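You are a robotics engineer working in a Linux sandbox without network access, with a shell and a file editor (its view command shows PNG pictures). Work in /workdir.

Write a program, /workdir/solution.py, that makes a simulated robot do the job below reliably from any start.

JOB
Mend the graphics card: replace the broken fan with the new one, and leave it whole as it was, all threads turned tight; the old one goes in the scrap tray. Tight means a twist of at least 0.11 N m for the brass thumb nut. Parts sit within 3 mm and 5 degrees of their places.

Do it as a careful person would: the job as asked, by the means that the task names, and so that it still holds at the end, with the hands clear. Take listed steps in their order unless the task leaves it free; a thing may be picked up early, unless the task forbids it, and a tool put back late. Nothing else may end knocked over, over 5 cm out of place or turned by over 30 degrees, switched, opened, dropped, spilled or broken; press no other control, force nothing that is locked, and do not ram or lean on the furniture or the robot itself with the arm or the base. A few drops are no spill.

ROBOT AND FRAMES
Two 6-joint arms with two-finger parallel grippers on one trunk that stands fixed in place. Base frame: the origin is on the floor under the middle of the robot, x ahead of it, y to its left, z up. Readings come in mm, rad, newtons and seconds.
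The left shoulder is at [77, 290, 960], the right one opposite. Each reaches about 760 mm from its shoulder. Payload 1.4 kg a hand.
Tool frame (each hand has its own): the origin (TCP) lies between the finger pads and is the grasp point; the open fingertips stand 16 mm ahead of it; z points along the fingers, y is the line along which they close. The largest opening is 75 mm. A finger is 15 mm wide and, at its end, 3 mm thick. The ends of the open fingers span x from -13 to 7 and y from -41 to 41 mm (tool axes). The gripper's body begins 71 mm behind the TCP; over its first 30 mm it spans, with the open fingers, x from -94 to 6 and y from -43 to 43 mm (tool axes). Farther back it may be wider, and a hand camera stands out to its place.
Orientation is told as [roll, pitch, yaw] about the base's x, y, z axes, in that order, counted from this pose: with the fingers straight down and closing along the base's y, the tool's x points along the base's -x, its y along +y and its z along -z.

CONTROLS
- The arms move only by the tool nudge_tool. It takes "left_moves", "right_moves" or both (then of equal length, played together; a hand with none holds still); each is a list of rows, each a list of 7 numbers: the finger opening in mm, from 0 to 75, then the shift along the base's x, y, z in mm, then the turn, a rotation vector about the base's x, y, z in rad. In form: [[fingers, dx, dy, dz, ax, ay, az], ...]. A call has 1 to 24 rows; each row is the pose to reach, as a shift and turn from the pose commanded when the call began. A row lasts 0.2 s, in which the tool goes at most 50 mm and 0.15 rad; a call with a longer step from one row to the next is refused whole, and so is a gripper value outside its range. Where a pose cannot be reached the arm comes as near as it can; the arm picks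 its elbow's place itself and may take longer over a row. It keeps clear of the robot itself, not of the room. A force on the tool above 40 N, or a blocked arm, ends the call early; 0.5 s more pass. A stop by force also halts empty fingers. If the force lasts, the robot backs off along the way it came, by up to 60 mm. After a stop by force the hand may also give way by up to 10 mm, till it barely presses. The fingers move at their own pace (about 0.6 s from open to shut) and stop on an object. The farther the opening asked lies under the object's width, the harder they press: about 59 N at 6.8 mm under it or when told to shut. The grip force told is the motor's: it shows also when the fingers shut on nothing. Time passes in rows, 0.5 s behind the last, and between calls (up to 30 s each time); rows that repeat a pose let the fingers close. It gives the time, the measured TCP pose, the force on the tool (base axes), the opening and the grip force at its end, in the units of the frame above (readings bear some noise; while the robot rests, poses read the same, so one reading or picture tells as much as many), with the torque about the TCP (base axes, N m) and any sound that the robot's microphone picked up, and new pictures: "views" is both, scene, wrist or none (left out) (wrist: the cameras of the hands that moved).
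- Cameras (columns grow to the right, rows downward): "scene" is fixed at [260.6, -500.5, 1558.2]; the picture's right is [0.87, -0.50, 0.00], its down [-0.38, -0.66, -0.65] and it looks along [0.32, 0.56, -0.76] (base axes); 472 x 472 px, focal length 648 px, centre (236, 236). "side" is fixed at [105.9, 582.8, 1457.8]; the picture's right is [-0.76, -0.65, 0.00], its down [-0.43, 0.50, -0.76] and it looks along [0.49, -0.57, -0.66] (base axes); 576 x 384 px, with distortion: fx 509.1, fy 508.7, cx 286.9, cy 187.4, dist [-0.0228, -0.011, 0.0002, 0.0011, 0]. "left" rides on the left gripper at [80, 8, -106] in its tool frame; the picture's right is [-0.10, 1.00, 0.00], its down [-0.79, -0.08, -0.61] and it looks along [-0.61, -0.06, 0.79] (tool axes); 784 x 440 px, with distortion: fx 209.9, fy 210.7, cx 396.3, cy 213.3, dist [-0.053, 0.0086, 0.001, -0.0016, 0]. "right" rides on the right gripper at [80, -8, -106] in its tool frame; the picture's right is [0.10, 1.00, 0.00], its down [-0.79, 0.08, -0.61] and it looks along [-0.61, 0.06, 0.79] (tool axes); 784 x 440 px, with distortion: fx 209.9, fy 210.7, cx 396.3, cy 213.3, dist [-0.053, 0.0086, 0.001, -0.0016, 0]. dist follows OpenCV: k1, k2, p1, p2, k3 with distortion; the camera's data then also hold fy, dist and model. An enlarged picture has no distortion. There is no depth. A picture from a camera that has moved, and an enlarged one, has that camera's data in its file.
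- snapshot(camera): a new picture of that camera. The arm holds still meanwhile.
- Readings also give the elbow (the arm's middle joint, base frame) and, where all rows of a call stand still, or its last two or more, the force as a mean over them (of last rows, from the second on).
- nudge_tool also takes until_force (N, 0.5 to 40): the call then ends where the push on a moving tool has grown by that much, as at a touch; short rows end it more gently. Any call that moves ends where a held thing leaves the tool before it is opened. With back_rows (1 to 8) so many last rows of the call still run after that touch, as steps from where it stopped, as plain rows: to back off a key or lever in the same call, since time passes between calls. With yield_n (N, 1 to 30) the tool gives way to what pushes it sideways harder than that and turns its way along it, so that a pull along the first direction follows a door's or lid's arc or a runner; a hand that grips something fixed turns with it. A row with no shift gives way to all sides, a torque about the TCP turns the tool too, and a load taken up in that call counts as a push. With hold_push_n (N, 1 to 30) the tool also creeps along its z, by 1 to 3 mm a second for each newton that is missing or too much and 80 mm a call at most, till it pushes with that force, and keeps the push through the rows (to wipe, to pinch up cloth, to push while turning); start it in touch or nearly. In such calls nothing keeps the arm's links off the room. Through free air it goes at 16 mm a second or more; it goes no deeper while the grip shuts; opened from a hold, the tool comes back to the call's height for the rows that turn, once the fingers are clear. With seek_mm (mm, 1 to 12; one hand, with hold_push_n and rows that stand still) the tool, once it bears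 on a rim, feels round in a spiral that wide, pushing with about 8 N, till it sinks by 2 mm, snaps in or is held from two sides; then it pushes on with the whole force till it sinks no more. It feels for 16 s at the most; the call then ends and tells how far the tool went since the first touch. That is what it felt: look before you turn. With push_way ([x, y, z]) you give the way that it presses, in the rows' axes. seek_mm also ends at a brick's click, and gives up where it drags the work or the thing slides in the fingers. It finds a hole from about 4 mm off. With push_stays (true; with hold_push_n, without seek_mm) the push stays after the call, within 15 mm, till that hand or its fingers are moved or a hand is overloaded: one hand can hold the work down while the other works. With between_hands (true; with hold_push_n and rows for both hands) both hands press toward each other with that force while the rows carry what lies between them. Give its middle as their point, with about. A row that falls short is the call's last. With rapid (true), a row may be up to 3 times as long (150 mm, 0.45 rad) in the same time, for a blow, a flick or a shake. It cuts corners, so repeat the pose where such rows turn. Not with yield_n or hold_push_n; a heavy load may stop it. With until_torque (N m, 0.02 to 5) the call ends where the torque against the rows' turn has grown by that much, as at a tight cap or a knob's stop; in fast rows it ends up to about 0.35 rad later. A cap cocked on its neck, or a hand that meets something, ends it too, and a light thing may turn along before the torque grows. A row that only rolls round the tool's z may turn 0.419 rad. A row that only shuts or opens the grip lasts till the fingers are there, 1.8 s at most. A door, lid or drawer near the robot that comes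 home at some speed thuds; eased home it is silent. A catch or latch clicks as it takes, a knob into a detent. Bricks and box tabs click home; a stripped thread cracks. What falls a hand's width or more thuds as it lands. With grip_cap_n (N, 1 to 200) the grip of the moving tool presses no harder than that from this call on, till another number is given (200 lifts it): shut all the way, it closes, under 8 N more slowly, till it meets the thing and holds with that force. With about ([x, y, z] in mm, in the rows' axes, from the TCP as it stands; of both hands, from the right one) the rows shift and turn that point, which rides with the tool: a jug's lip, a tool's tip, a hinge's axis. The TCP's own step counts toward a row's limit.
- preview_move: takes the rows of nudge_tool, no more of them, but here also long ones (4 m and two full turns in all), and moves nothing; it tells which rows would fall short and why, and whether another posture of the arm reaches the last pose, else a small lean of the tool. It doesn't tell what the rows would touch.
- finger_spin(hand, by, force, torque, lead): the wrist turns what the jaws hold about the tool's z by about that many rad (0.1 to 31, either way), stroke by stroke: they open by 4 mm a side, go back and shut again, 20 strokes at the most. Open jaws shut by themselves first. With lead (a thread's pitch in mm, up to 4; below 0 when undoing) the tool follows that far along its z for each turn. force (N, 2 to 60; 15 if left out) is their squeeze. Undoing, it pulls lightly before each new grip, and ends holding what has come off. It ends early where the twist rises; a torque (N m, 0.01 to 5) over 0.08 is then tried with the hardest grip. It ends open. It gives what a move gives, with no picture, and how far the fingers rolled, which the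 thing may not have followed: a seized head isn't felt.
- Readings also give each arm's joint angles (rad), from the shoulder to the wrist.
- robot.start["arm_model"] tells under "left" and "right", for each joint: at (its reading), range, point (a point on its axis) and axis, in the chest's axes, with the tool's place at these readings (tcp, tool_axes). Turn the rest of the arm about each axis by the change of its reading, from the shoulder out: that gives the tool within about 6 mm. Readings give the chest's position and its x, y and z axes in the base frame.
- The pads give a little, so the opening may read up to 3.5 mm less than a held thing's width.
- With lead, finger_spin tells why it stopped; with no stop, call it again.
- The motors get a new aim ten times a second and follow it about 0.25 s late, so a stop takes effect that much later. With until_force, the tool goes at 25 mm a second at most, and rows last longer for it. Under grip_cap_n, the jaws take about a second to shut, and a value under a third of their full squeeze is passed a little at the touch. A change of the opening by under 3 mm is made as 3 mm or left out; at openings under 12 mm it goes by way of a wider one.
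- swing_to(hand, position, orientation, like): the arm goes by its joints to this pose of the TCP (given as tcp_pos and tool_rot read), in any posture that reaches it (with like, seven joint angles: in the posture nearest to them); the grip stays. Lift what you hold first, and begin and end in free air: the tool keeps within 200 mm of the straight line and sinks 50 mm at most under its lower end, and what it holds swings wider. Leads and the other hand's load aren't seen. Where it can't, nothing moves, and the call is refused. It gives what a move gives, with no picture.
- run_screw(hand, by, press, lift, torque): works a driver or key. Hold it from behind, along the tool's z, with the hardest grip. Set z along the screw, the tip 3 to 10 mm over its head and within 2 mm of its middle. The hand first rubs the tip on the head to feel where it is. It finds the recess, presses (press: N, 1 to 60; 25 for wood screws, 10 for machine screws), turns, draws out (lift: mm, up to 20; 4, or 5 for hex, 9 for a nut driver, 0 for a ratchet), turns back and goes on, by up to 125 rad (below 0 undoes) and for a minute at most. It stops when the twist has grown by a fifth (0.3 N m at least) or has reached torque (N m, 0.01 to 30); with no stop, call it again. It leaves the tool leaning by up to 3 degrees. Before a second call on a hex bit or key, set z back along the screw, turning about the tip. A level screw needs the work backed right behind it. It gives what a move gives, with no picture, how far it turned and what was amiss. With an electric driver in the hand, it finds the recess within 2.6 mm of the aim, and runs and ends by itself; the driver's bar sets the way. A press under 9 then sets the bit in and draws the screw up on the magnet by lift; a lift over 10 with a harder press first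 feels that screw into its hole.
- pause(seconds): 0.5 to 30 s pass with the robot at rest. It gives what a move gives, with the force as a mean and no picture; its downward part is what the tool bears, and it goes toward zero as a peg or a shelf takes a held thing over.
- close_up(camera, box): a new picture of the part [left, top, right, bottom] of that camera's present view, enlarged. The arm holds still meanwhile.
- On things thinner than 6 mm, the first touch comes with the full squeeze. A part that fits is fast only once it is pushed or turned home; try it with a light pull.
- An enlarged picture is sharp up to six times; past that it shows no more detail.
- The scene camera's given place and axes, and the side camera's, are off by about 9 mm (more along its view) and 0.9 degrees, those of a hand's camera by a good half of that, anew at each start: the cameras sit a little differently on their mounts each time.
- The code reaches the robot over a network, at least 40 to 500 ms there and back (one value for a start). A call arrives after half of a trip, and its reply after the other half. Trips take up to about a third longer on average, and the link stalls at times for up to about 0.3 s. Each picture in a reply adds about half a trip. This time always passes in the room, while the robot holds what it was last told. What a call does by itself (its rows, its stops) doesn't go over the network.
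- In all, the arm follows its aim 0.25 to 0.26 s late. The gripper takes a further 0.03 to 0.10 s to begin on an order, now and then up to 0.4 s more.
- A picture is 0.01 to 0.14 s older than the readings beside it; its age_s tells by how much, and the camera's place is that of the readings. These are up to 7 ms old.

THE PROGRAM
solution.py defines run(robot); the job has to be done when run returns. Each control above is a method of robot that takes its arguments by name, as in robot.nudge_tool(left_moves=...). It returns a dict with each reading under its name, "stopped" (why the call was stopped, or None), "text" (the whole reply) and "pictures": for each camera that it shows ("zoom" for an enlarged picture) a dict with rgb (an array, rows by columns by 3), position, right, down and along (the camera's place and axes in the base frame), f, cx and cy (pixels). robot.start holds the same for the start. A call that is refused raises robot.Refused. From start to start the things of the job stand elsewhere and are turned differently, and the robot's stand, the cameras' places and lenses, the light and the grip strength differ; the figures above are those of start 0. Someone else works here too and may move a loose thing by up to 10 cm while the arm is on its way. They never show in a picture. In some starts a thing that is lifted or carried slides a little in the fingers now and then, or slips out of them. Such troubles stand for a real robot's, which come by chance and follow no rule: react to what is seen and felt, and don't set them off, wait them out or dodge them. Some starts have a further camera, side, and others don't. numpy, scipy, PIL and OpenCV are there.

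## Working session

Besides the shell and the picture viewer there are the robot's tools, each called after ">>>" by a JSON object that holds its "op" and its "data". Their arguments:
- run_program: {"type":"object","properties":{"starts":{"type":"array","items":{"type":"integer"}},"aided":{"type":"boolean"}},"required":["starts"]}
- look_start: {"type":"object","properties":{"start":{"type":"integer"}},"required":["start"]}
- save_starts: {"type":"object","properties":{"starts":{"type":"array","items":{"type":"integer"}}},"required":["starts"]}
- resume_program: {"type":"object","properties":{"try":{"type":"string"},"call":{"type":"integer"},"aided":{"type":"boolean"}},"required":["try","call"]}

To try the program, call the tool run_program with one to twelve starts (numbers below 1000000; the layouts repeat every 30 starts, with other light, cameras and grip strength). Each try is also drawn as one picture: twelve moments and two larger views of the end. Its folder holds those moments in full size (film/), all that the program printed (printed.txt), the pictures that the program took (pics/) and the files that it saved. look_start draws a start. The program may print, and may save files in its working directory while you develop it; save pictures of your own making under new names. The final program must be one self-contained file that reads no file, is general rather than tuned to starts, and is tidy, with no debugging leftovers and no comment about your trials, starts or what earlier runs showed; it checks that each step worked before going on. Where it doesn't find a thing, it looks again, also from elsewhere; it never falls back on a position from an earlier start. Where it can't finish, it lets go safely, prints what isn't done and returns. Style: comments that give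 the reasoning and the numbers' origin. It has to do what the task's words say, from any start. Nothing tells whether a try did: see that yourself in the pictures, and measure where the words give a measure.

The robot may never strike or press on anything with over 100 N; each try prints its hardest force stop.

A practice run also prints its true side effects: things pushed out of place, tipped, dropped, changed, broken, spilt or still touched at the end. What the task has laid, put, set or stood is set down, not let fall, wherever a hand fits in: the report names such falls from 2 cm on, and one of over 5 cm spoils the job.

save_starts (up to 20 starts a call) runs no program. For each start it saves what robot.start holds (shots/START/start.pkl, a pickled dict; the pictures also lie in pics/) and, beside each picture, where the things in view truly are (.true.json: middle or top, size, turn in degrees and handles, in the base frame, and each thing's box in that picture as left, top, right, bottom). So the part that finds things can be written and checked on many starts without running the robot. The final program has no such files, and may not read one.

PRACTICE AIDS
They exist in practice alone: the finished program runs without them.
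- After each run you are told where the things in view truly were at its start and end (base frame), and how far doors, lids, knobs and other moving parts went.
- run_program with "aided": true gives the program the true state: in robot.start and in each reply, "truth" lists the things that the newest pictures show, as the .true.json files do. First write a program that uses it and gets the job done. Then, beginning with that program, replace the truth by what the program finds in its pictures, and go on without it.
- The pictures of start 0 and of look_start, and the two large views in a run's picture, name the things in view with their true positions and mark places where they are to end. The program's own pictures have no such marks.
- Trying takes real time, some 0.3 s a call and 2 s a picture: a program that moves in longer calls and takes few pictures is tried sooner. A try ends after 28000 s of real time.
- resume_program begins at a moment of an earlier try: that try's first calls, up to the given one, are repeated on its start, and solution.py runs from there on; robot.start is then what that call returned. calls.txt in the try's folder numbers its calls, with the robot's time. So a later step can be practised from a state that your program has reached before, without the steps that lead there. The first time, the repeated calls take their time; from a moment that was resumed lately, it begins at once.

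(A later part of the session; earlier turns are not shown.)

```bash
cd /workdir; wc src/*.py; cat src/00_geom.py src/10_vision.py
```

```text
   87   281  2197 src/00_geom.py
  235  1707 12044 src/10_vision.py
  222  1483 10101 src/15_things.py
  341  1956 16353 src/20_arm.py
   87   611  4882 src/30_table.py
  337  2263 18175 src/40_hands.py
  330  1857 15928 src/50_job.py
 1639 10158 79680 total
import contextlib
import copy
import functools
import itertools

import cv2
import numpy as np

DEG = np.pi / 180


# ---------------------------------------------------------------- geometry
# Poses are 4 x 4 matrices, lengths are in mm and angles in rad.

def rot(vector):
    return cv2.Rodrigues(np.asarray(vector, float))[0]


def rotvec(matrix):
    spin = np.array([matrix[2, 1] - matrix[1, 2], matrix[0, 2] - matrix[2, 0],
                     matrix[1, 0] - matrix[0, 1]]) / 2
    sine, cosine = np.linalg.norm(spin), (np.trace(matrix) - 1) / 2
    if sine < 1e-6:
        return spin if cosine > 0 else cv2.Rodrigues(np.ascontiguousarray(matrix))[0].ravel()
    return spin / sine * np.arctan2(sine, cosine)


def frame(matrix=None, place=(0, 0, 0)):
    pose = np.eye(4)
    pose[:3, 3] = place
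    if matrix is not None:
        pose[:3, :3] = matrix
    return pose


def at(x=0.0, y=0.0, z=0.0, yaw=0.0):
    return frame(rot([0, 0, yaw]), (x, y, z))


def inv(pose):
    return frame(pose[:3, :3].T, -pose[:3, :3].T @ pose[:3, 3])


def apply(pose, points):
    return np.asarray(points, float) @ pose[:3, :3].T + pose[:3, 3]


def twist(six):
    return frame(rot(six[3:]), six[:3])


def untwist(pose):
    return np.r_[pose[:3, 3], rotvec(pose[:3, :3])]


def gap_between(goal, pose):
    """Shift and turn, in base axes, that take pose to goal."""
    return np.r_[goal[:3, 3] - pose[:3, 3], rotvec(goal[:3, :3] @ pose[:3, :3].T)]


def yaw_of(pose):
    return np.arctan2(pose[1, 0], pose[0, 0])


def tilt_of(pose):
    return np.arccos(np.clip(pose[2, 2], -1, 1))


def wrap(angle, period=2 * np.pi):
    return (angle + period / 2) % period - period / 2


def level(pose, z=None):
    """The same place and heading, lying flat."""
    return at(pose[0, 3], pose[1, 3], pose[2, 3] if z is None else z, yaw_of(pose))


def corners(low, high):
    return np.array(list(itertools.product(*zip(low, high))), float)


def jacobian(function, steps):
    value = function(np.zeros(len(steps)))
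    return value, np.stack([(function(d) - value) / d.sum() for d in np.diag(steps)], 1)


DOWN = frame(np.diag([-1.0, 1.0, -1.0]))  # fingers down, closing along y, camera on the -x side


# ---------------------------------------------------------------- fitting outlines to pictures

class View:
    """A picture with its camera, and a mask of what is known to be hidden in it."""

    def __init__(self, picture):
        self.rgb = picture["rgb"]
        self.image = cv2.GaussianBlur(self.rgb.astype(np.float32), (0, 0), 0.7)
        self.height, self.width = self.rgb.shape[:2]
        self.focal = np.array([picture["f"], picture.get("fy", picture["f"])])
        self.centre = np.array([picture["cx"], picture["cy"]]) - 0.5  # counted from pixel middles
        self.distortion = picture.get("dist")
        u, _, v = np.linalg.svd(np.c_[picture["right"], picture["down"], picture["along"]])
        self.pose = frame(u @ v, picture["position"])
        self.hidden = np.zeros((self.height, self.width), np.float32)

    def project(self, points):
        """Pixels of points given in the camera's frame."""
        flat = points[..., :2] / np.maximum(points[..., 2:], 1e-3)
        if self.distortion is not None:
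            k1, k2, p1, p2, k3 = self.distortion
            x, y = flat[..., 0], flat[..., 1]
            r = np.minimum(x * x + y * y, 6)  # the lens model holds only about as far as the picture
            gain = 1 + r * (k1 + r * (k2 + r * k3))
            flat = np.stack([x * gain + 2 * p1 * x * y + p2 * (r + 2 * x * x),
                             y * gain + p1 * (r + 2 * y * y) + 2 * p2 * x * y], -1)
        return flat * self.focal + self.centre

    def sample(self, spots, image):
        grid = spots.reshape(len(spots), -1, 2).astype(np.float32)
        values = cv2.remap(image, grid, None, cv2.INTER_LINEAR, borderMode=cv2.BORDER_REPLICATE)
        return values.reshape(spots.shape[:-1] + image.shape[2:])

    def shows(self, points):
        """Which points (camera frame) lie in the picture and are not hidden."""
        spots = self.project(points)
        inside = (spots > 3).all(-1) & (spots < [self.width - 4, self.height - 4]).all(-1)
        return inside & (points[..., 2] > 20) & (self.sample(spots[..., None, :], self.hidden)[..., 0] < 0.5)

    def area(self, outline, convex=False):
        """The pixels inside an outline (camera frame), or inside the hull of these points."""
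        spots = np.clip(self.project(outline), -2e4, 2e4).round().astype(np.int32)
        return cv2.fillPoly(np.zeros_like(self.hidden), [cv2.convexHull(spots) if convex else spots], 1.0)

    def without(self, area):
        """This view with an area hidden, and the 3 pixels round it that its blur reaches."""
        view = copy.copy(self)
        view.hidden = np.maximum(self.hidden, cv2.dilate(area, np.ones((7, 7))))
        return view


class Edges:
    """Points on a thing's edges: each with its tangent, the way from the edge's bright side to
    its dark side, and the mix of colour channels in which that is so."""

    def __init__(self, points, tangents, darker, colour):
        self.points = np.array(points, float)
        self.tangents, self.darker, self.colour = (
            np.broadcast_to(np.array(a, float), self.points.shape) for a in (tangents, darker, colour))

    def parts(self):
        return self.points, self.tangents, self.darker, self.colour

    def __add__(self, other):
        return Edges(*(np.r_[a, b] for a, b in zip(self.parts(), other.parts())))

    def __getitem__(self, which):
        return Edges(*(a[which] for a in self.parts()))

    def moved(self, pose):
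        turn = pose[:3, :3].T
        return Edges(apply(pose, self.points), self.tangents @ turn, self.darker @ turn, self.colour)

    def in_picture(self, view):
        """Pixels of these edges (camera frame) and their normals, bright to dark."""
        spots = view.project(self.points)
        along = view.project(self.points + 0.1 * self.tangents) - spots
        normals = np.c_[-along[:, 1], along[:, 0]] / (np.linalg.norm(along, axis=1)[:, None] + 1e-12)
        side = np.sum(normals * (view.project(self.points + 0.1 * self.darker) - spots), 1)
        return spots, normals * np.where(side < 0, -1, 1)[:, None]


def joined(edges):
    edges = list(edges)
    return sum(edges[1:], edges[0])


def segment(a, b, darker, colour, spacing=2.0):
    a, b = np.array(a, float), np.array(b, float)
    length = np.linalg.norm(b - a)
    count = max(1, round(length / spacing))
    return Edges(a + np.outer((np.arange(count) + 0.5) / count, b - a), (b - a) / length, darker, colour)


def ring(centre, radius, outward, colour, count, towards=0.0, half=np.pi):
    """A level circle, or the arc round one heading; outward is 1 where its outside is the
    darker side, else -1."""
    angles = towards + half * ((2 * np.arange(count) + 1) / count - 1)
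    radial = np.c_[np.cos(angles), np.sin(angles), 0 * angles]
    return Edges(centre + radius * radial, np.cross([0, 0, 1], radial), outward * radial, colour)


def box_sides(eye, a, b, corner, outward, colour, spacing=2.0):
    """The straight parts of a box's top rim (half sides a and b): those whose wall is turned
    away from the eye, and those whose wall faces it."""
    rim = joined(segment([corner - a, s * b, 0], [a - corner, s * b, 0], [0, s, 0], colour, spacing)
                 + segment([s * a, corner - b, 0], [s * a, b - corner, 0], [s, 0, 0], colour, spacing)
                 for s in (1, -1))
    facing = np.sum((eye - rim.points) * rim.darker, 1) > 0
    rim.darker = outward * rim.darker
    return rim[~facing], rim[facing]


def blocked(eye, points, low, high):
    """Which points a box hides from the eye."""
    way = np.where(abs(eye - points) < 1e-9, 1e-9, eye - points)
    a, b = (low - points) / way, (high - points) / way
    return np.maximum(np.minimum(a, b).max(1), 0) < np.minimum(np.maximum(a, b).min(1), 1)


def match_edges(view, edges, reach):
    """Search reach pixels to both sides of each edge point (camera frame) for a step of the
    right sense. Gives the normals, the places found, and which were found and are in view."""
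    spots, normals = edges.in_picture(view)
    offsets = np.arange(-reach - 1, reach + 1.01, 0.5)
    probes = spots[:, None] + offsets[:, None] * normals[:, None]
    along = normals[:, None, ::-1] * [1, -1]
    profile = sum(view.sample(probes + k * along, view.image) for k in (-1.5, 0, 1.5)) / 3
    profile = np.einsum("nsc,nc->ns", profile, edges.colour)
    drop, offsets = profile[:, :-2] - profile[:, 2:], offsets[1:-1]
    middle = drop[:, 1:-1]
    score = np.sqrt(np.maximum(middle, 0)) * np.exp(-0.5 * (offsets[1:-1] / reach) ** 2)
    score *= (middle >= drop[:, :-2]) & (middle > drop[:, 2:])
    peak = score.argmax(1) + 1
    a, b, c = (drop[np.arange(len(peak)), peak + k] for k in (-1, 0, 1))
    offset = offsets[peak] + 0.5 * np.clip(0.5 * (a - c) / np.minimum(a - 2 * b + c, -1e-6), -1, 1)
    found = spots + offset[:, None] * normals
    shown = view.shows(edges.points)
    # Under 3 grey levels a pixel, a step is not told from the cameras' grain.
    good = shown & (score.max(1) > 0) & (b > 3) & (view.sample(found[:, None], view.hidden)[:, 0] < 0.5)
    return normals, found, good, shown


class Fit:
    """A thing's pose in the camera's frame, refined on the edges that model(eye) gives for an
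    eye at that place in the thing's frame. spread is how far the prior may be off."""

    def __init__(self, view, model, pose, spread, reaches, prior=None):
        prior = pose if prior is None else prior
        belief = np.diag(1 / np.array(spread, float) ** 2)
        for reach in reaches:
            edges = model(inv(pose)[:3, 3])
            normals, found, good, shown = match_edges(view, edges.moved(pose), reach)

            def misses(step):
                return np.sum((view.project(apply(pose @ twist(step), edges.points)) - found) * normals, 1)

            for share in (1.0, 0.7, 0.5, 0.4):  # Tukey weights, ever narrower
                miss, slopes = jacobian(misses, [0.01] * 3 + [1e-4] * 3)
                width = max(1.0, reach * share)
                weights = good * np.maximum(0, 1 - (miss / width) ** 2) ** 2 / (0.5 * width) ** 2
                sureness = slopes.T @ (slopes * weights[:, None]) + belief
                pull = slopes.T @ (weights * miss) + belief @ untwist(inv(prior) @ pose)
                pose = pose @ twist(-np.linalg.solve(sureness, pull))
        self.pose, self.edges, self.shown = pose, edges, shown
        self.agreed = good & (abs(misses(np.zeros(6))) < 1.0)
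        self.count = self.agreed.sum()
        self.share = self.count / max(1, shown.sum())
        self.doubt = np.sqrt(np.diag(np.linalg.inv(sureness)))


def search(view, model, guesses, spread, span, step, keep=3):
    """The best fit within span of any of these poses (camera frame).

    Each guess is slid over a grid in its own plane; the few places where the blurred picture's
    gradients suit its edges best are then refined."""
    pixels = step * view.focal[0] / np.linalg.norm(guesses[0][:3, 3])
    blur = max(1.0, 0.6 * pixels)
    soft = cv2.GaussianBlur(view.image, (0, 0), blur)
    usable = np.pad(1 - view.hidden[1:-1, 1:-1], 1)[..., None] * np.float32(blur / 8)
    slopes = [cv2.Sobel(soft, -1, 1 - k, k) * usable for k in (0, 1)]
    ticks = np.arange(-span, span + 0.01, step)
    shifts = np.array([[x, y, 0] for x in ticks for y in ticks])
    peaks = []
    for guess in guesses:
        edges = model(inv(guess)[:3, 3])
        edges = edges[::max(1, len(edges.points) // 100)].moved(guess)
        normals = edges.in_picture(view)[1]
        spots = view.project(edges.points + (shifts @ guess[:3, :3].T)[:, None])
        drop = -sum(np.einsum("snc,nc->sn", view.sample(spots, slopes[k]), normals[:, k, None] * edges.colour)
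                    for k in (0, 1))
        scores = np.tanh(drop / 8).mean(1).reshape(len(ticks), -1).astype(np.float32)
        for k in np.flatnonzero(scores >= cv2.dilate(scores, np.ones((5, 5)))):
            peaks.append((scores.flat[k], guess @ at(*shifts[k])))
    peaks.sort(key=lambda peak: -peak[0])
    reaches = [max(2, k * pixels) for k in (2.0, 1.3, 0.8, 0.4, 0, 0)]
    return max((Fit(view, model, pose, spread, reaches) for _, pose in peaks[:keep]), key=lambda fit: fit.count)


RED, BLUE, GREY = (1, 0, 0), (0, 0, 1), (1 / 3, 1 / 3, 1 / 3)

# A finger's outline as its camera sees it, in the tool's frame with y counted from the pad:
# down the outer edge, over the tip and back up the pad's far edge. Triangulated from pictures at
# several openings; the tip is 11 mm wide and 16 mm ahead of the TCP.
FINGER_TIP = 16
FINGER = np.array([[5.6, 19.4, -39.6], [5.5, 7.64, -11.3], [5.33, 3.08, 15.0], [5.8, 1.9, 15.68],
                   [5.2, 0, 16], [-5.47, 0, 16], [-18.14, 0, 2.2], [-34.33, 1.1, -15.6]])


def finger_outlines(gap):
    whole = np.r_[[[6, 38, -105], [6, 38, -70], [6, 26, -50]], FINGER, [[-90, 2, -71], [-90, 0, -110]]]
    body = np.array([[-90, -90, -71], [-90, 90, -71], [6, 90, -71], [6, 90, -110], [6, -90, -110], [6, -90, -71]])
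    return [whole * [1, s, 1] + [0, s * gap / 2, 0] for s in (1, -1)] + [body]


def finger_edges(gap):
    edges = []
    for s in (1, -1):
        points = FINGER * [1, s, 1] + [0, s * gap / 2, 0]
        for i, darker in ((0, -s), (1, -s), (4, s), (5, s), (6, s)):
            edges.append(segment(points[i], points[i + 1], [0, darker, 0], GREY, 1.7)[1:-1])
        edges.append(Edges([points[3]] * 4, [0, 1, 0], [0, 0, -1], GREY))
    return joined(edges)


def hand_points(gap):
    """Points on the hand's underside, in the tool's frame: the fingers, and the body with the
    camera. The body's size is as told; the camera's housing ends at x = 97 and z = -93."""
    outline = np.r_[FINGER, [[-62, 5, -43], [-10, 10, -16]]]
    fingers = np.concatenate([outline * [1, s, 1] + [0, s * gap / 2, 0] for s in (1, -1)])
    body = [[x, y, -71] for x in (-94, -44, 6) for y in (-60, -30, 0, 30, 60)]
    camera = [[x, y, z] for x, z in ((35, -90), (65, -90), (97, -93), (105, -125)) for y in (-32, 0, 32)]
    return fingers, np.array(body + camera, float)
```

```bash
cd /workdir; cat src/15_things.py src/20_arm.py
```

```text
# ---------------------------------------------------------------- the things
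# A thing's frame lies in the middle of its top, z up. The card's frame is that of its shroud,
# with x from the bracket towards the broken fan. The sizes were measured by fitting each
# outline to close-ups from several sides, and hold to about 0.1 mm.

TABLE = 740.0    # nominal; what it is off by goes into each arm's calibration
STUD_X, STUD_TOP = 67.0, 8.5
FAN_X, FAN_Z, PEG_TOP = 27.95, -3.2, -6.0


class Thing:
    period = 2 * np.pi     # the turn after which it looks the same
    ways = 2               # from so many sides the fingers can take it
    mark = (0, 0, 0)       # the middle of its tell-tale colour
    patch = 40             # how wide that colour spreads
    balance = 0            # the x of its centre of mass
    leeway = 0.07          # how far from level it may be found

    def __init__(self, name):
        self.name = name
        self.pose = None      # where it was last seen,
        self.missing = False  # and whether it has since failed to be there
        self.seat = None      # its place in the card's frame, if it belongs to the card
        self.fitted = False   # whether it sits there
        self.in_hand = None   # its pose in the tool's frame, while it is held

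    @property
    def height(self):
        return -self.low[2]

    def put(self, pose):
        self.pose, self.missing = pose, False

    def lying(self, x, y, yaw):
        return at(x, y, TABLE + self.height, yaw)

    def body(self, margin=0):
        return corners(np.subtract(self.low, margin), np.add(self.high, margin))

    def underside(self, margin=0):
        """Points at most 12 mm apart all over its bottom."""
        ticks = [np.linspace(a - margin, b + margin, int((b - a + 2 * margin) / 12) + 2)
                 for a, b in zip(self.low[:2], self.high[:2])]
        return np.array([[x, y, self.low[2]] for x in ticks[0] for y in ticks[1]])

    def distance(self, points):
        """How far points (base frame) lie outside it, seen from above."""
        local = apply(inv(self.pose), points)[..., :2]
        return np.linalg.norm(local - np.clip(local, self.low[:2], self.high[:2]), axis=-1)

    def grip(self, yaw, lean):
        """The tool's pose in this thing's frame. The hand leans back towards its camera to reach
        farther; it then also takes the thing nearer its edge, and the tip's lower corner, 5.5 mm
        off its middle, keeps the same depth."""
        tip = at(-17 * lean, 0, 5.5 * np.sin(lean) - self.depth)
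        return at(self.balance, yaw=yaw) @ tip @ frame(rot([0, -lean, 0])) @ at(z=FINGER_TIP) @ DOWN

    def covers(self, view, pose):
        """The pixels that it takes up at this pose (camera frame)."""
        return view.area(apply(pose, self.body()), convex=True)

    def recognised(self, fit):
        """A true fit loses up to 40 % of its edges in shadow; a false one finds about a third."""
        return fit.share >= 0.55 and fit.count >= min(50, 0.3 * len(fit.edges.points))


class Fan(Thing):
    low, high, period, ways = (-25, -25, -10), (25, 25, 0), np.pi / 2, 4
    width, opening, depth = 50, 68, 8
    clear = PEG_TOP - FAN_Z + 10   # so far above its seat it is just off its pins
    holes = joined(ring([x, y, 0], 2.3, -1, GREY, 10) for x in (-20, 20) for y in (-20, 20))
    label = ring([0, 0, -0.55], 7.18, 1, RED, 32)  # white on the blue hub
    blades, wall = ring([0, 0, 0], 23.47, 1, BLUE, 48), ring([0, 0, 0], 23.47, -1, RED, 24)

    def face(self, eye):
        """Behind the bore's near rim the eye sees bright blades, under the far one a dark wall."""
        near = np.sum((eye - self.blades.points) * self.blades.darker, 1) > 0.3 * eye[2]
        far = np.sum((eye - self.wall.points) * self.wall.darker, 1) > 0
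        return self.holes + self.label + self.blades[near] + self.wall[far]

    def edges(self, eye):
        """The face, and as much of the dark frame's outline as has a light ground behind it."""
        if self.fitted:
            return self.face(eye)
        far, near = box_sides(eye, 25, 25, 4, -1, RED, 3.0)
        if self.in_hand is not None:
            return self.face(eye) + far
        return self.face(eye) + far + near.moved(at(z=-9.7))

    @staticmethod
    def tint(red, green, blue):
        return blue - red > 0.35


class BrokenFan(Fan):
    label = Fan.label[:0]  # its own is beige on beige
    blades, wall = ring([0, 0, 0], 23.47, 1, RED, 48), ring([0, 0, 0], 23.47, -1, GREY, 48)

    @staticmethod
    def tint(red, green, blue):
        return (red - blue > 0.45) & (red - green < 0.55) & (green - blue < 0.7)


class Shroud(Thing):
    low, high, period, patch = (-79, -29.5, -19), (79, 29.5, 0), np.pi, 110
    width, opening, depth = 59, 75, 12
    clear = STUD_TOP + 2.4
    holes = [ring([x, 0, 0], 22.5, -1, RED, 64) for x in (-28, 28)]

    def edges(self, eye):
        # Where a wall faces the eye, the rim is white on white.
        return box_sides(eye, 79, 29.5, 5, 1, RED)[0] + joined(self.holes)

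    def covers(self, view, pose):
        area = super().covers(view, pose)
        for hole in self.holes:
            top, under = (view.area(apply(pose @ at(z=z), hole.points)) for z in (0, -2.5))
            area *= 1 - top * under
        return area

    @staticmethod
    def tint(red, green, blue):
        return (green > 0.25) & (red - blue > 0.1)


class Nut(Thing):
    low, high, patch, period, ways = (-8, -8, -16), (8, 8, 0), 16, 0, 8
    width, opening, depth = 15.8, 34, 10
    clear, leeway = STUD_TOP, 0.003
    middle = np.array([0, 0, -8])
    pitch, thread = 0.8, 4.7   # it leaves its thread so far above the shroud, still on the stud
    rise = 0.0                 # how far above the shroud it stands while it is on its stud

    def edges(self, eye):
        """Its outline: bright or dark, brass has less blue and more red in it than its ground.
        The knurls' mean radius is 7.9 mm and the plain collar's 7.6 mm."""
        ground = (-0.6, 0, 1)
        towards = np.arctan2(eye[1], eye[0])
        half = np.arccos(min(1, 7.8 / np.hypot(eye[0], eye[1])))
        edges = (ring([0, 0, -15.56], 7.6, -1, ground, 30, towards, half)
                 + ring([0, 0, -1.2], 7.9, -1, ground, 30, towards + np.pi, np.pi - half))
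        for angle in (towards - half, towards + half):
            out = np.array([np.cos(angle), np.sin(angle), 0])
            edges += segment(7.6 * out - [0, 0, 15], 7.6 * out - [0, 0, 10], -out, ground, 1.5)
            edges += segment(7.9 * out - [0, 0, 8], 7.9 * out - [0, 0, 2], -out, ground, 1.5)
        return edges

    @staticmethod
    def tint(red, green, blue):
        return (green - blue > 0.7) & (red - green < 0.75)


class Tray(Thing):
    low, high, period, patch = (-60, -55, -26), (60, 55, 0), np.pi, 100
    floor, mark = -22, (0, 0, -18)

    def edges(self, eye):
        far, near = box_sides(eye, 60, 55, 12, -1, (-1, 1, 0), 3.0)
        return far + near.moved(at(z=-25))

    @staticmethod
    def tint(red, green, blue):
        return red - green > 0.75


def card_board():
    """The green board and its gold contacts, told from the mat by hue, since they mirror the
    lamps and may be darker or brighter than it."""
    z, green, gold = -27.9, (0, -1, 1), (-1, 0, 1)
    return joined([segment([-95, 36.1, z], [80, 36.1, z], [0, -1, 0], green, 4),
                   segment([31, -33.1, z], [80, -33.1, z], [0, 1, 0], green, 4),
                   segment([-95, -33.1, z], [-61, -33.1, z], [0, 1, 0], green, 4),
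                   segment([82.25, -31, z], [82.25, 34, z], [-1, 0, 0], green, 3),
                   segment([-43, -35.5, z], [27, -35.5, z], [0, 1, 0], RED, 3),
                   segment([-43, -40.65, z], [27, -40.65, z], [0, 1, 0], gold, 3),
                   segment([-57.6, -36.5, z], [-57.6, -40, z], [1, 0, 0], gold, 1),
                   segment([27.0, -36.5, z], [27.0, -40, z], [-1, 0, 0], gold, 1)])


def card_metal():
    """The ends of the heat sink's 18 fins and the three sockets behind the bracket."""
    fins = [Edges([[s * 76.2, y, -13] for y in np.linspace(-25.85, 25.85, 18)], [0, 1, 0], [s, 0, 0], RED)
            for s in (1, -1)]
    sockets = [segment([-88.2, y - 6, -21.2], [-88.2, y + 6, -21.2], [1, 0, 0], RED)
               + joined(segment([-97, y + 8 * s, -21.2], [-89, y + 8 * s, -21.2], [0, s, 0], RED) for s in (1, -1))
               for y in (-20.2, 1.9, 23.95)]
    return joined(fins + sockets)


class Card(Thing):
    low, high = (-102, -42, -32), (84, 38, 16)
    width, opening, depth, balance = 59, 75, 14, -5
    mark, tint = (-FAN_X, 0, FAN_Z), staticmethod(Fan.tint)
    board, metal = card_board(), card_metal()

    def __init__(self):
        super().__init__("card")
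        self.shroud, self.old_fan, self.new_fan = Shroud("shroud"), BrokenFan("broken fan"), Fan("new fan")
        self.nuts = [Nut("thumb nut at the card's end"), Nut("thumb nut by the bracket")]
        self.parts = [self.shroud, self.old_fan, self.new_fan, *self.nuts]
        seats = [at(), at(FAN_X, 0, FAN_Z), at(FAN_X, 0, FAN_Z), at(STUD_X, 0, 16), at(-STUD_X, 0, 16)]
        for part, seat in zip(self.parts, seats):
            part.seat, part.fitted = seat, part is not self.new_fan

    def put(self, pose):
        super().put(pose)
        for part in self.parts:
            if part.fitted:
                part.put(pose @ part.seat)

    def edges(self, eye):
        good_fan = at(*self.mark)
        if self.shroud.fitted:
            seen = ~blocked(eye, self.board.points, Shroud.low, Shroud.high)
            return self.shroud.edges(eye) + self.board[seen] + Fan.label.moved(good_fan)
        base = self.board + self.metal
        hidden = (blocked(eye, base.points, (-75, -26, -28), (75, 26, -13.2))
                  | blocked(eye, base.points, (-53, -25, -13), (53, 25, FAN_Z)))
        fans = [(self.new_fan, good_fan)] + [(fan, fan.seat) for fan in (self.old_fan, self.new_fan) if fan.fitted]
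        return base[~hidden] + joined(fan.face(eye - seat[:3, 3]).moved(seat) for fan, seat in fans)


# ---------------------------------------------------------------- the arms

class Trouble(Exception):
    """A step that could not be done."""


class Link:
    """The robot and its newest readings."""

    def __init__(self, robot):
        self.robot, self.readings = robot, robot.start

    def call(self, name, **arguments):
        try:
            reply = getattr(self.robot, name)(**arguments)
        except self.robot.Refused as why:
            raise Trouble(f"{name} was refused: {why}")
        if "left_tcp_pos" in reply:
            self.readings = reply
        return reply


class Camera:
    """A camera that is fixed in the room."""

    def __init__(self, link, name):
        self.link, self.name = link, name
        self.wide = View(link.robot.start["pictures"][name])

    @property
    def pose(self):
        return self.wide.pose

    def view(self, reply):
        view = View(next(iter(reply["pictures"].values())))
        view.pose = self.pose
        return view

    def snapshot(self):
        return self.view(self.link.call("snapshot", camera=self.name))

    def close_up(self, points):
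        """An enlarged picture that holds these points (base frame)."""
        size = np.array([self.wide.width, self.wide.height])
        spots = self.wide.project(apply(inv(self.pose), points))
        low, high = np.clip(spots.min(0), 0, size - 40), np.clip(spots.max(0), 40, size)
        box = [int(v) for v in (*low, *np.maximum(high, low + 20))]
        return self.view(self.link.call("close_up", camera=self.name, box=box))


class HandCamera(Camera):
    """A camera that rides on a hand. The hand is masked out of its views."""

    def __init__(self, arm):
        super().__init__(arm.link, arm.side)
        self.arm = arm
        self.seat = self.seat_as_told = inv(arm.read_pose()) @ self.wide.pose

    @property
    def pose(self):
        return self.arm.pose @ self.seat

    def view(self, reply):
        view = super().view(reply)
        outlines = [apply(inv(self.seat), outline) for outline in finger_outlines(self.arm.gap)]
        return view.without(np.max([view.area(outline) for outline in outlines], 0))

    def calibrate(self):
        """Find the camera's true seat on the hand from the open fingers in its picture."""
        told, edges = inv(self.seat_as_told), finger_edges(self.arm.gap)
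        view = super().view(self.link.call("close_up", camera=self.name, box=[306, 170, 486, 270]))
        fit = max((Fit(view, lambda eye: edges, told @ at(0.8 * across, y, 0.6 * across),
                       (8, 8, 8, 0.008, 0.008, 0.008), (30, 20, 12, 8, 5, 3, 2), told)
                   for across in (-9, -4.5, 0, 4.5, 9) for y in (-7, 0, 7)), key=lambda fit: fit.count)
        self.seat = inv(fit.pose)
        return fit.share > 0.7


class Chain:
    """The kinematics that robot.start tells for one arm."""
    JOINTS = [0, 1, 3, 4, 5, 6]  # the third of the seven listed joints does not move

    def __init__(self, model, chest):
        self.zero = np.array(model["at"])[self.JOINTS]
        self.limits = np.array(model["range"])[self.JOINTS]
        self.points = np.array(model["point"])[self.JOINTS] + chest
        axes = np.array(model["axis"])[self.JOINTS]
        self.axes = axes / np.linalg.norm(axes, axis=1)[:, None]
        u, _, v = np.linalg.svd(np.array(model["tool_axes"]).T)
        self.tool = frame(u @ v, np.array(model["tcp"]) + chest)
        self.foot = self.points[0, :2]
        self.wrist = apply(inv(self.tool), self.points[3])
        self.length = np.linalg.norm(np.diff(self.points[1:4], axis=0), axis=1).sum()

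    def forward(self, q, slopes=False):
        pose, axes, points = np.eye(4), [], []
        for axis, point, angle in zip(self.axes, self.points, q - self.zero):
            axes.append(pose[:3, :3] @ axis)
            points.append(apply(pose, point))
            turn = rot(axis * angle)
            pose = pose @ frame(turn, point - turn @ point)
        pose = pose @ self.tool
        if not slopes:
            return pose
        return pose, np.r_[np.cross(axes, pose[:3, 3] - points).T, np.transpose(axes)]

    def inverse(self, goal, q):
        """Joint angles for a pose, and by how much they miss it (1 rad counts as 300 mm)."""
        weights = np.array([1, 1, 1, 300, 300, 300.0])
        for _ in range(40):
            pose, slopes = self.forward(q, True)
            miss = gap_between(goal, pose) * weights
            if np.linalg.norm(miss) < 0.01:
                break
            slopes *= weights[:, None]
            step = np.linalg.solve(slopes.T @ slopes + 50 * np.eye(6), slopes.T @ miss)
            moved = np.clip(q + step * min(1, 0.4 / abs(step).max()), *self.limits.T)
            if abs(moved - q).max() < 1e-6:
                break
            q = moved
        return q, np.linalg.norm(miss)

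    def bearing(self, place):
        return np.arctan2(place[1] - self.foot[1], place[0] - self.foot[0])

    def roll(self, pose):
        """How far a tool that points about downward is turned from the arm's bearing."""
        return wrap(np.arctan2(-pose[0, 1], pose[1, 1]) - self.bearing(pose[:3, 3]))

    def stretch(self, pose):
        """The distance from shoulder to wrist at this pose, as a share of the longest."""
        wrist = apply(pose, self.wrist)
        out = np.linalg.norm(wrist[:2] - self.foot) - np.linalg.norm(self.points[1, :2] - self.foot)
        return np.hypot(out, wrist[2] - self.points[1, 2]) / self.length


class Arm:
    """One arm, driven by where its fingers truly are rather than by where they are read."""

    # How far each joint trails its command before friction lets it go, and the play between its
    # motor and its link (half widths, measured with small steps in free air).
    DEAD_BAND = np.array([0.34, 1.2, 0.68, 0.6, 0.7, 0.72]) * DEG
    BIAS = np.array([0.05, -0.1, -0.15, 0, 0.02, 0.02]) * DEG
    PLAY = np.array([0.15, 0, 0, 0.07, 0.09, 0.06]) * DEG  # gravity keeps the arm's own links to one side

    # Spread of the unknown errors: six joint offsets, the shoulder's height, the hand's seat on
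    # the wrist (six), and last the x, y and heading of the thing that is being looked at.
    SPREAD = np.r_[[1.5 * DEG] * 6, 6, [0.8] * 3, [0.3 * DEG] * 3, 100, 100, 1]

    def __init__(self, link, side):
        self.link, self.side = link, side
        start = link.robot.start
        self.chain = Chain(start["arm_model"][side], start["chest position"])
        self.errors, self.doubt = np.zeros(16), np.diag(self.SPREAD ** 2)
        self.landmark, self.taught = None, False
        self.lead = np.zeros(6)   # command minus reading, per joint
        self.play = np.zeros(6)   # reading minus link, per joint
        self.q = self.read_joints()
        self.opening = min(75.0, self.gap)
        self.camera = HandCamera(self)
        self.held = None

    # ---- where it is

    def reading(self, name):
        return self.link.readings[f"{self.side}_{name}"]

    def read_pose(self):
        roll, pitch, yaw = self.reading("tool_rot")
        turn = rot([0, 0, yaw]) @ rot([0, pitch, 0]) @ rot([roll, 0, 0])
        return frame(turn, self.reading("tcp_pos")) @ DOWN

    def read_joints(self):
        # The pose is told more finely than the joint angles are.
        told = np.array(self.reading("joint angles"))[Chain.JOINTS]
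        return self.chain.inverse(self.read_pose(), told)[0]

    def pose_with(self, errors):
        bent = self.chain.forward(self.q - self.play + errors[:6])
        return at(z=errors[6]) @ bent @ twist(errors[7:13])

    @property
    def pose(self):
        return self.pose_with(self.errors)

    @property
    def gap(self):
        return self.reading("finger_gap")

    def joints_for(self, pose, near):
        """The readings (without play) at which the tool truly has this pose, and the miss."""
        bent = at(z=-self.errors[6]) @ pose @ inv(twist(self.errors[7:13]))
        q, miss = self.chain.inverse(bent, near + self.errors[:6])
        return q - self.errors[:6], miss

    def learn(self, thing, fit):
        """Kalman update of the arm's errors from the sight of a thing that lies flat.

        Its height and level are known. Its place is taken, in this order, to be just what it was
        at the last update, about where it was last seen, or anywhere."""
        def misfit(step):
            errors = self.errors + step
            lies = thing.lying(*errors[13:])
            return untwist(inv(lies) @ self.pose_with(errors) @ self.camera.seat @ fit.pose)

        noise = np.diag(np.r_[[0.7] * 3, [0.25 * DEG] * 3] ** 2 + (3 * fit.doubt) ** 2)
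        places = [(None, None)] * (self.landmark is thing)
        places += [(thing.pose, (8, 8, 3 * DEG))] * (thing.pose is not None)
        for pose, spread in places + [(self.camera.pose @ fit.pose, self.SPREAD[13:])]:
            if pose is not None:
                self.errors[13:] = pose[0, 3], pose[1, 3], yaw_of(pose)
                self.doubt[13:], self.doubt[:, 13:] = 0, 0
                self.doubt[13:, 13:] = np.diag(np.square(spread))
            miss, slopes = jacobian(misfit, self.SPREAD * 1e-4)
            weight = np.linalg.inv(slopes @ self.doubt @ slopes.T + noise)
            if miss @ weight @ miss < 22:  # chi-square of six values, passed once in a thousand
                gain = self.doubt @ slopes.T @ weight
                self.errors -= gain @ miss
                self.doubt -= gain @ slopes @ self.doubt
                self.doubt[:6, :6] += np.eye(6) * (0.02 * DEG) ** 2  # sag changes with posture
                self.landmark, self.taught = thing, True
                return
        self.landmark = None

    # ---- moving

    def lead_for(self, q, way):
        """How much further the joints are commanded to make them go this way (-1 to 1 each).
        The shoulder takes 0.4 degrees more to lift for each 100 mm that the wrist is farther out."""
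        reach = np.linalg.norm(apply(self.chain.forward(q), self.chain.wrist)[:2] - self.chain.foot)
        load = np.array([0, 0.002 * DEG * (reach - 355), 0, 0, 0, 0])
        return way * (self.DEAD_BAND + load) + self.BIAS - load

    def send(self, rows, rapid=False):
        """Play rows of (opening, joint aims, how much further each joint is commanded)."""
        limits = np.array([47, 0.145]) * (3 if rapid else 1)  # just under a row's
        last, steps = self.q + self.lead, []
        for opening, aim, lead in rows:
            step = gap_between(self.chain.forward(aim + lead), self.chain.forward(last))
            # Near full stretch a fast elbow outruns the shoulder, and the hand dips.
            count = int(max(*np.linalg.norm(step.reshape(2, 3), axis=1) / limits, abs(aim + lead - last)[2] / 0.1)) + 1
            steps += [(opening, aim, command) for command in np.linspace(last, aim + lead, count + 1)[1:]]
            last = aim + lead
        for first in range(0, len(steps), 24):
            openings, aims, commands = zip(*steps[first:first + 24])
            origin, command = self.chain.forward(self.q + self.lead), commands[-1]
            moves = [[float(opening), *gap_between(self.chain.forward(q), origin).tolist()]
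                     for opening, q in zip(openings, commands)]
            reply = self.link.call("nudge_tool", **{f"{self.side}_moves": moves}, rapid=rapid)
            stop = reply["stopped"] or next((key for key in reply if "out of reach" in key), None)
            if stop:  # the command is then unknown, and a swing to where the arm stands sets it anew
                aims, command = (), self.read_joints()
                with contextlib.suppress(Trouble):
                    self.link.call("swing_to", hand=self.side, position=self.reading("tcp_pos"),
                                   orientation=self.reading("tool_rot"), like=self.reading("joint angles"))
            before, self.q, self.opening = self.q, self.read_joints(), openings[-1]
            for step in np.diff([before, *aims[:-1], self.q], axis=0):
                self.play = np.clip(self.play + step, -self.PLAY, self.PLAY)
            self.lead = command - self.q
            if stop:
                raise Trouble(f"the {self.side} arm stopped: {stop}")

    def follow(self, poses, opening=None, rapid=False):
        """Go through these true poses, each joint led by its dead band in the way that it goes.

        With an opening the fingers go there first, while the arm pushes no way."""
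        q, rows, way = self.q - self.play, [], np.clip(self.lead / self.DEAD_BAND, -1, 1)
        if opening is None:
            opening = self.opening
        else:
            way, idle = 0, self.lead_for(q, 0)
            rows = [(self.opening, self.q, idle)] * 2 + [(opening, self.q, idle)]
        if opening == 0:
            self.landmark = None  # shut fingers move things
        for pose in poses:
            aim, miss = self.joints_for(pose, q)
            if miss > 5:
                raise Trouble(f"the {self.side} arm cannot reach {pose[:3, 3].round()}")
            way = np.clip(way + (aim - q) / (0.1 * DEG), -1, 1)
            rows.append((opening, aim + way * self.PLAY, self.lead_for(aim, way)))
            q = aim
        rest = rows[-1:] * (2 if len(poses) > 1 else 0)  # lets the joints stop before they are read
        self.send(rows + rest, rapid)

    def felt_twist(self, count):
        """The mean of so many readings of the torque about the vertical; each has 0.025 N m of noise."""
        torques = [self.reading("wrist_torque")[2]]
        for _ in range(count - 1):
            self.send([(self.opening, self.q, self.lead)])
            torques.append(self.reading("wrist_torque")[2])
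        return np.mean(torques)

    def fingers(self, opening):
        self.follow([], opening)

    def line(self, goal, step, start=None):
        """Poses on the straight way to goal; the wrist turns round by the side it can."""
        start = self.pose if start is None else start
        headings = [self.chain.bearing(pose[:3, 3]) + self.chain.roll(pose) for pose in (start, goal)]
        leans = [rot([0, 0, -h]) @ pose[:3, :3] for h, pose in zip(headings, (start, goal))]
        lean, shift = rotvec(leans[1] @ leans[0].T), goal[:3, 3] - start[:3, 3]
        turn = headings[1] - headings[0]
        count = int(max(np.linalg.norm(shift) / step, np.hypot(np.linalg.norm(lean), turn) / 0.12)) + 1
        return [frame(rot([0, 0, headings[0] + s * turn]) @ rot(s * lean) @ leans[0],
                      start[:3, 3] + s * shift) for s in np.arange(1, count + 1) / count]

    def move(self, goal, step=10.0, opening=None):
        self.follow(self.line(goal, step), opening)

    def settle(self, goal, slack, point=(0, 0, 0), tries=10):
        """Bring a point of the tool within slack (sideways, height, tilt, heading) of its goal.

        A joint that moves lands with a scatter of about 0.15 degrees, so each try moves as few
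        joints as will do and leaves the rest stuck in the middle of their dead bands. Gives the
        number of tries that it took."""
        weights = 1 / np.array(slack)[[0, 0, 1, 2, 2, 3]]
        choices = [np.array(c) for c in itertools.product((False, True), repeat=6) if any(c)]
        for done in range(tries):
            pose = self.pose
            miss = gap_between(goal @ at(*point), pose @ at(*point)) * weights
            if abs(miss).max() < 1:
                return done
            slopes = self.chain.forward(self.q, True)[1]
            slopes[:3] += np.cross(slopes[3:].T, pose[:3, :3] @ point).T
            slopes *= weights[:, None]
            best, step = np.inf, None
            for moved in choices:
                part = np.linalg.lstsq(slopes[:, moved], miss, rcond=None)[0]
                cost = (np.sum((miss - slopes[:, moved] @ part) ** 2)
                        + np.sum((slopes[:, moved] * 0.07 * DEG) ** 2))
                if cost < best:
                    best, step = cost, np.zeros(6)
                    step[moved] = part
            way = np.sign(step)
            step *= min(1, 2.5 * DEG / abs(step).max())
            aim = self.q + step + abs(way) * (way * self.PLAY - self.play)
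            lead = self.lead_for(aim, 0.9 * way)
            self.send([(self.opening, aim, np.where(way * (self.lead - lead) > 0, self.lead, lead))])
        return tries
```

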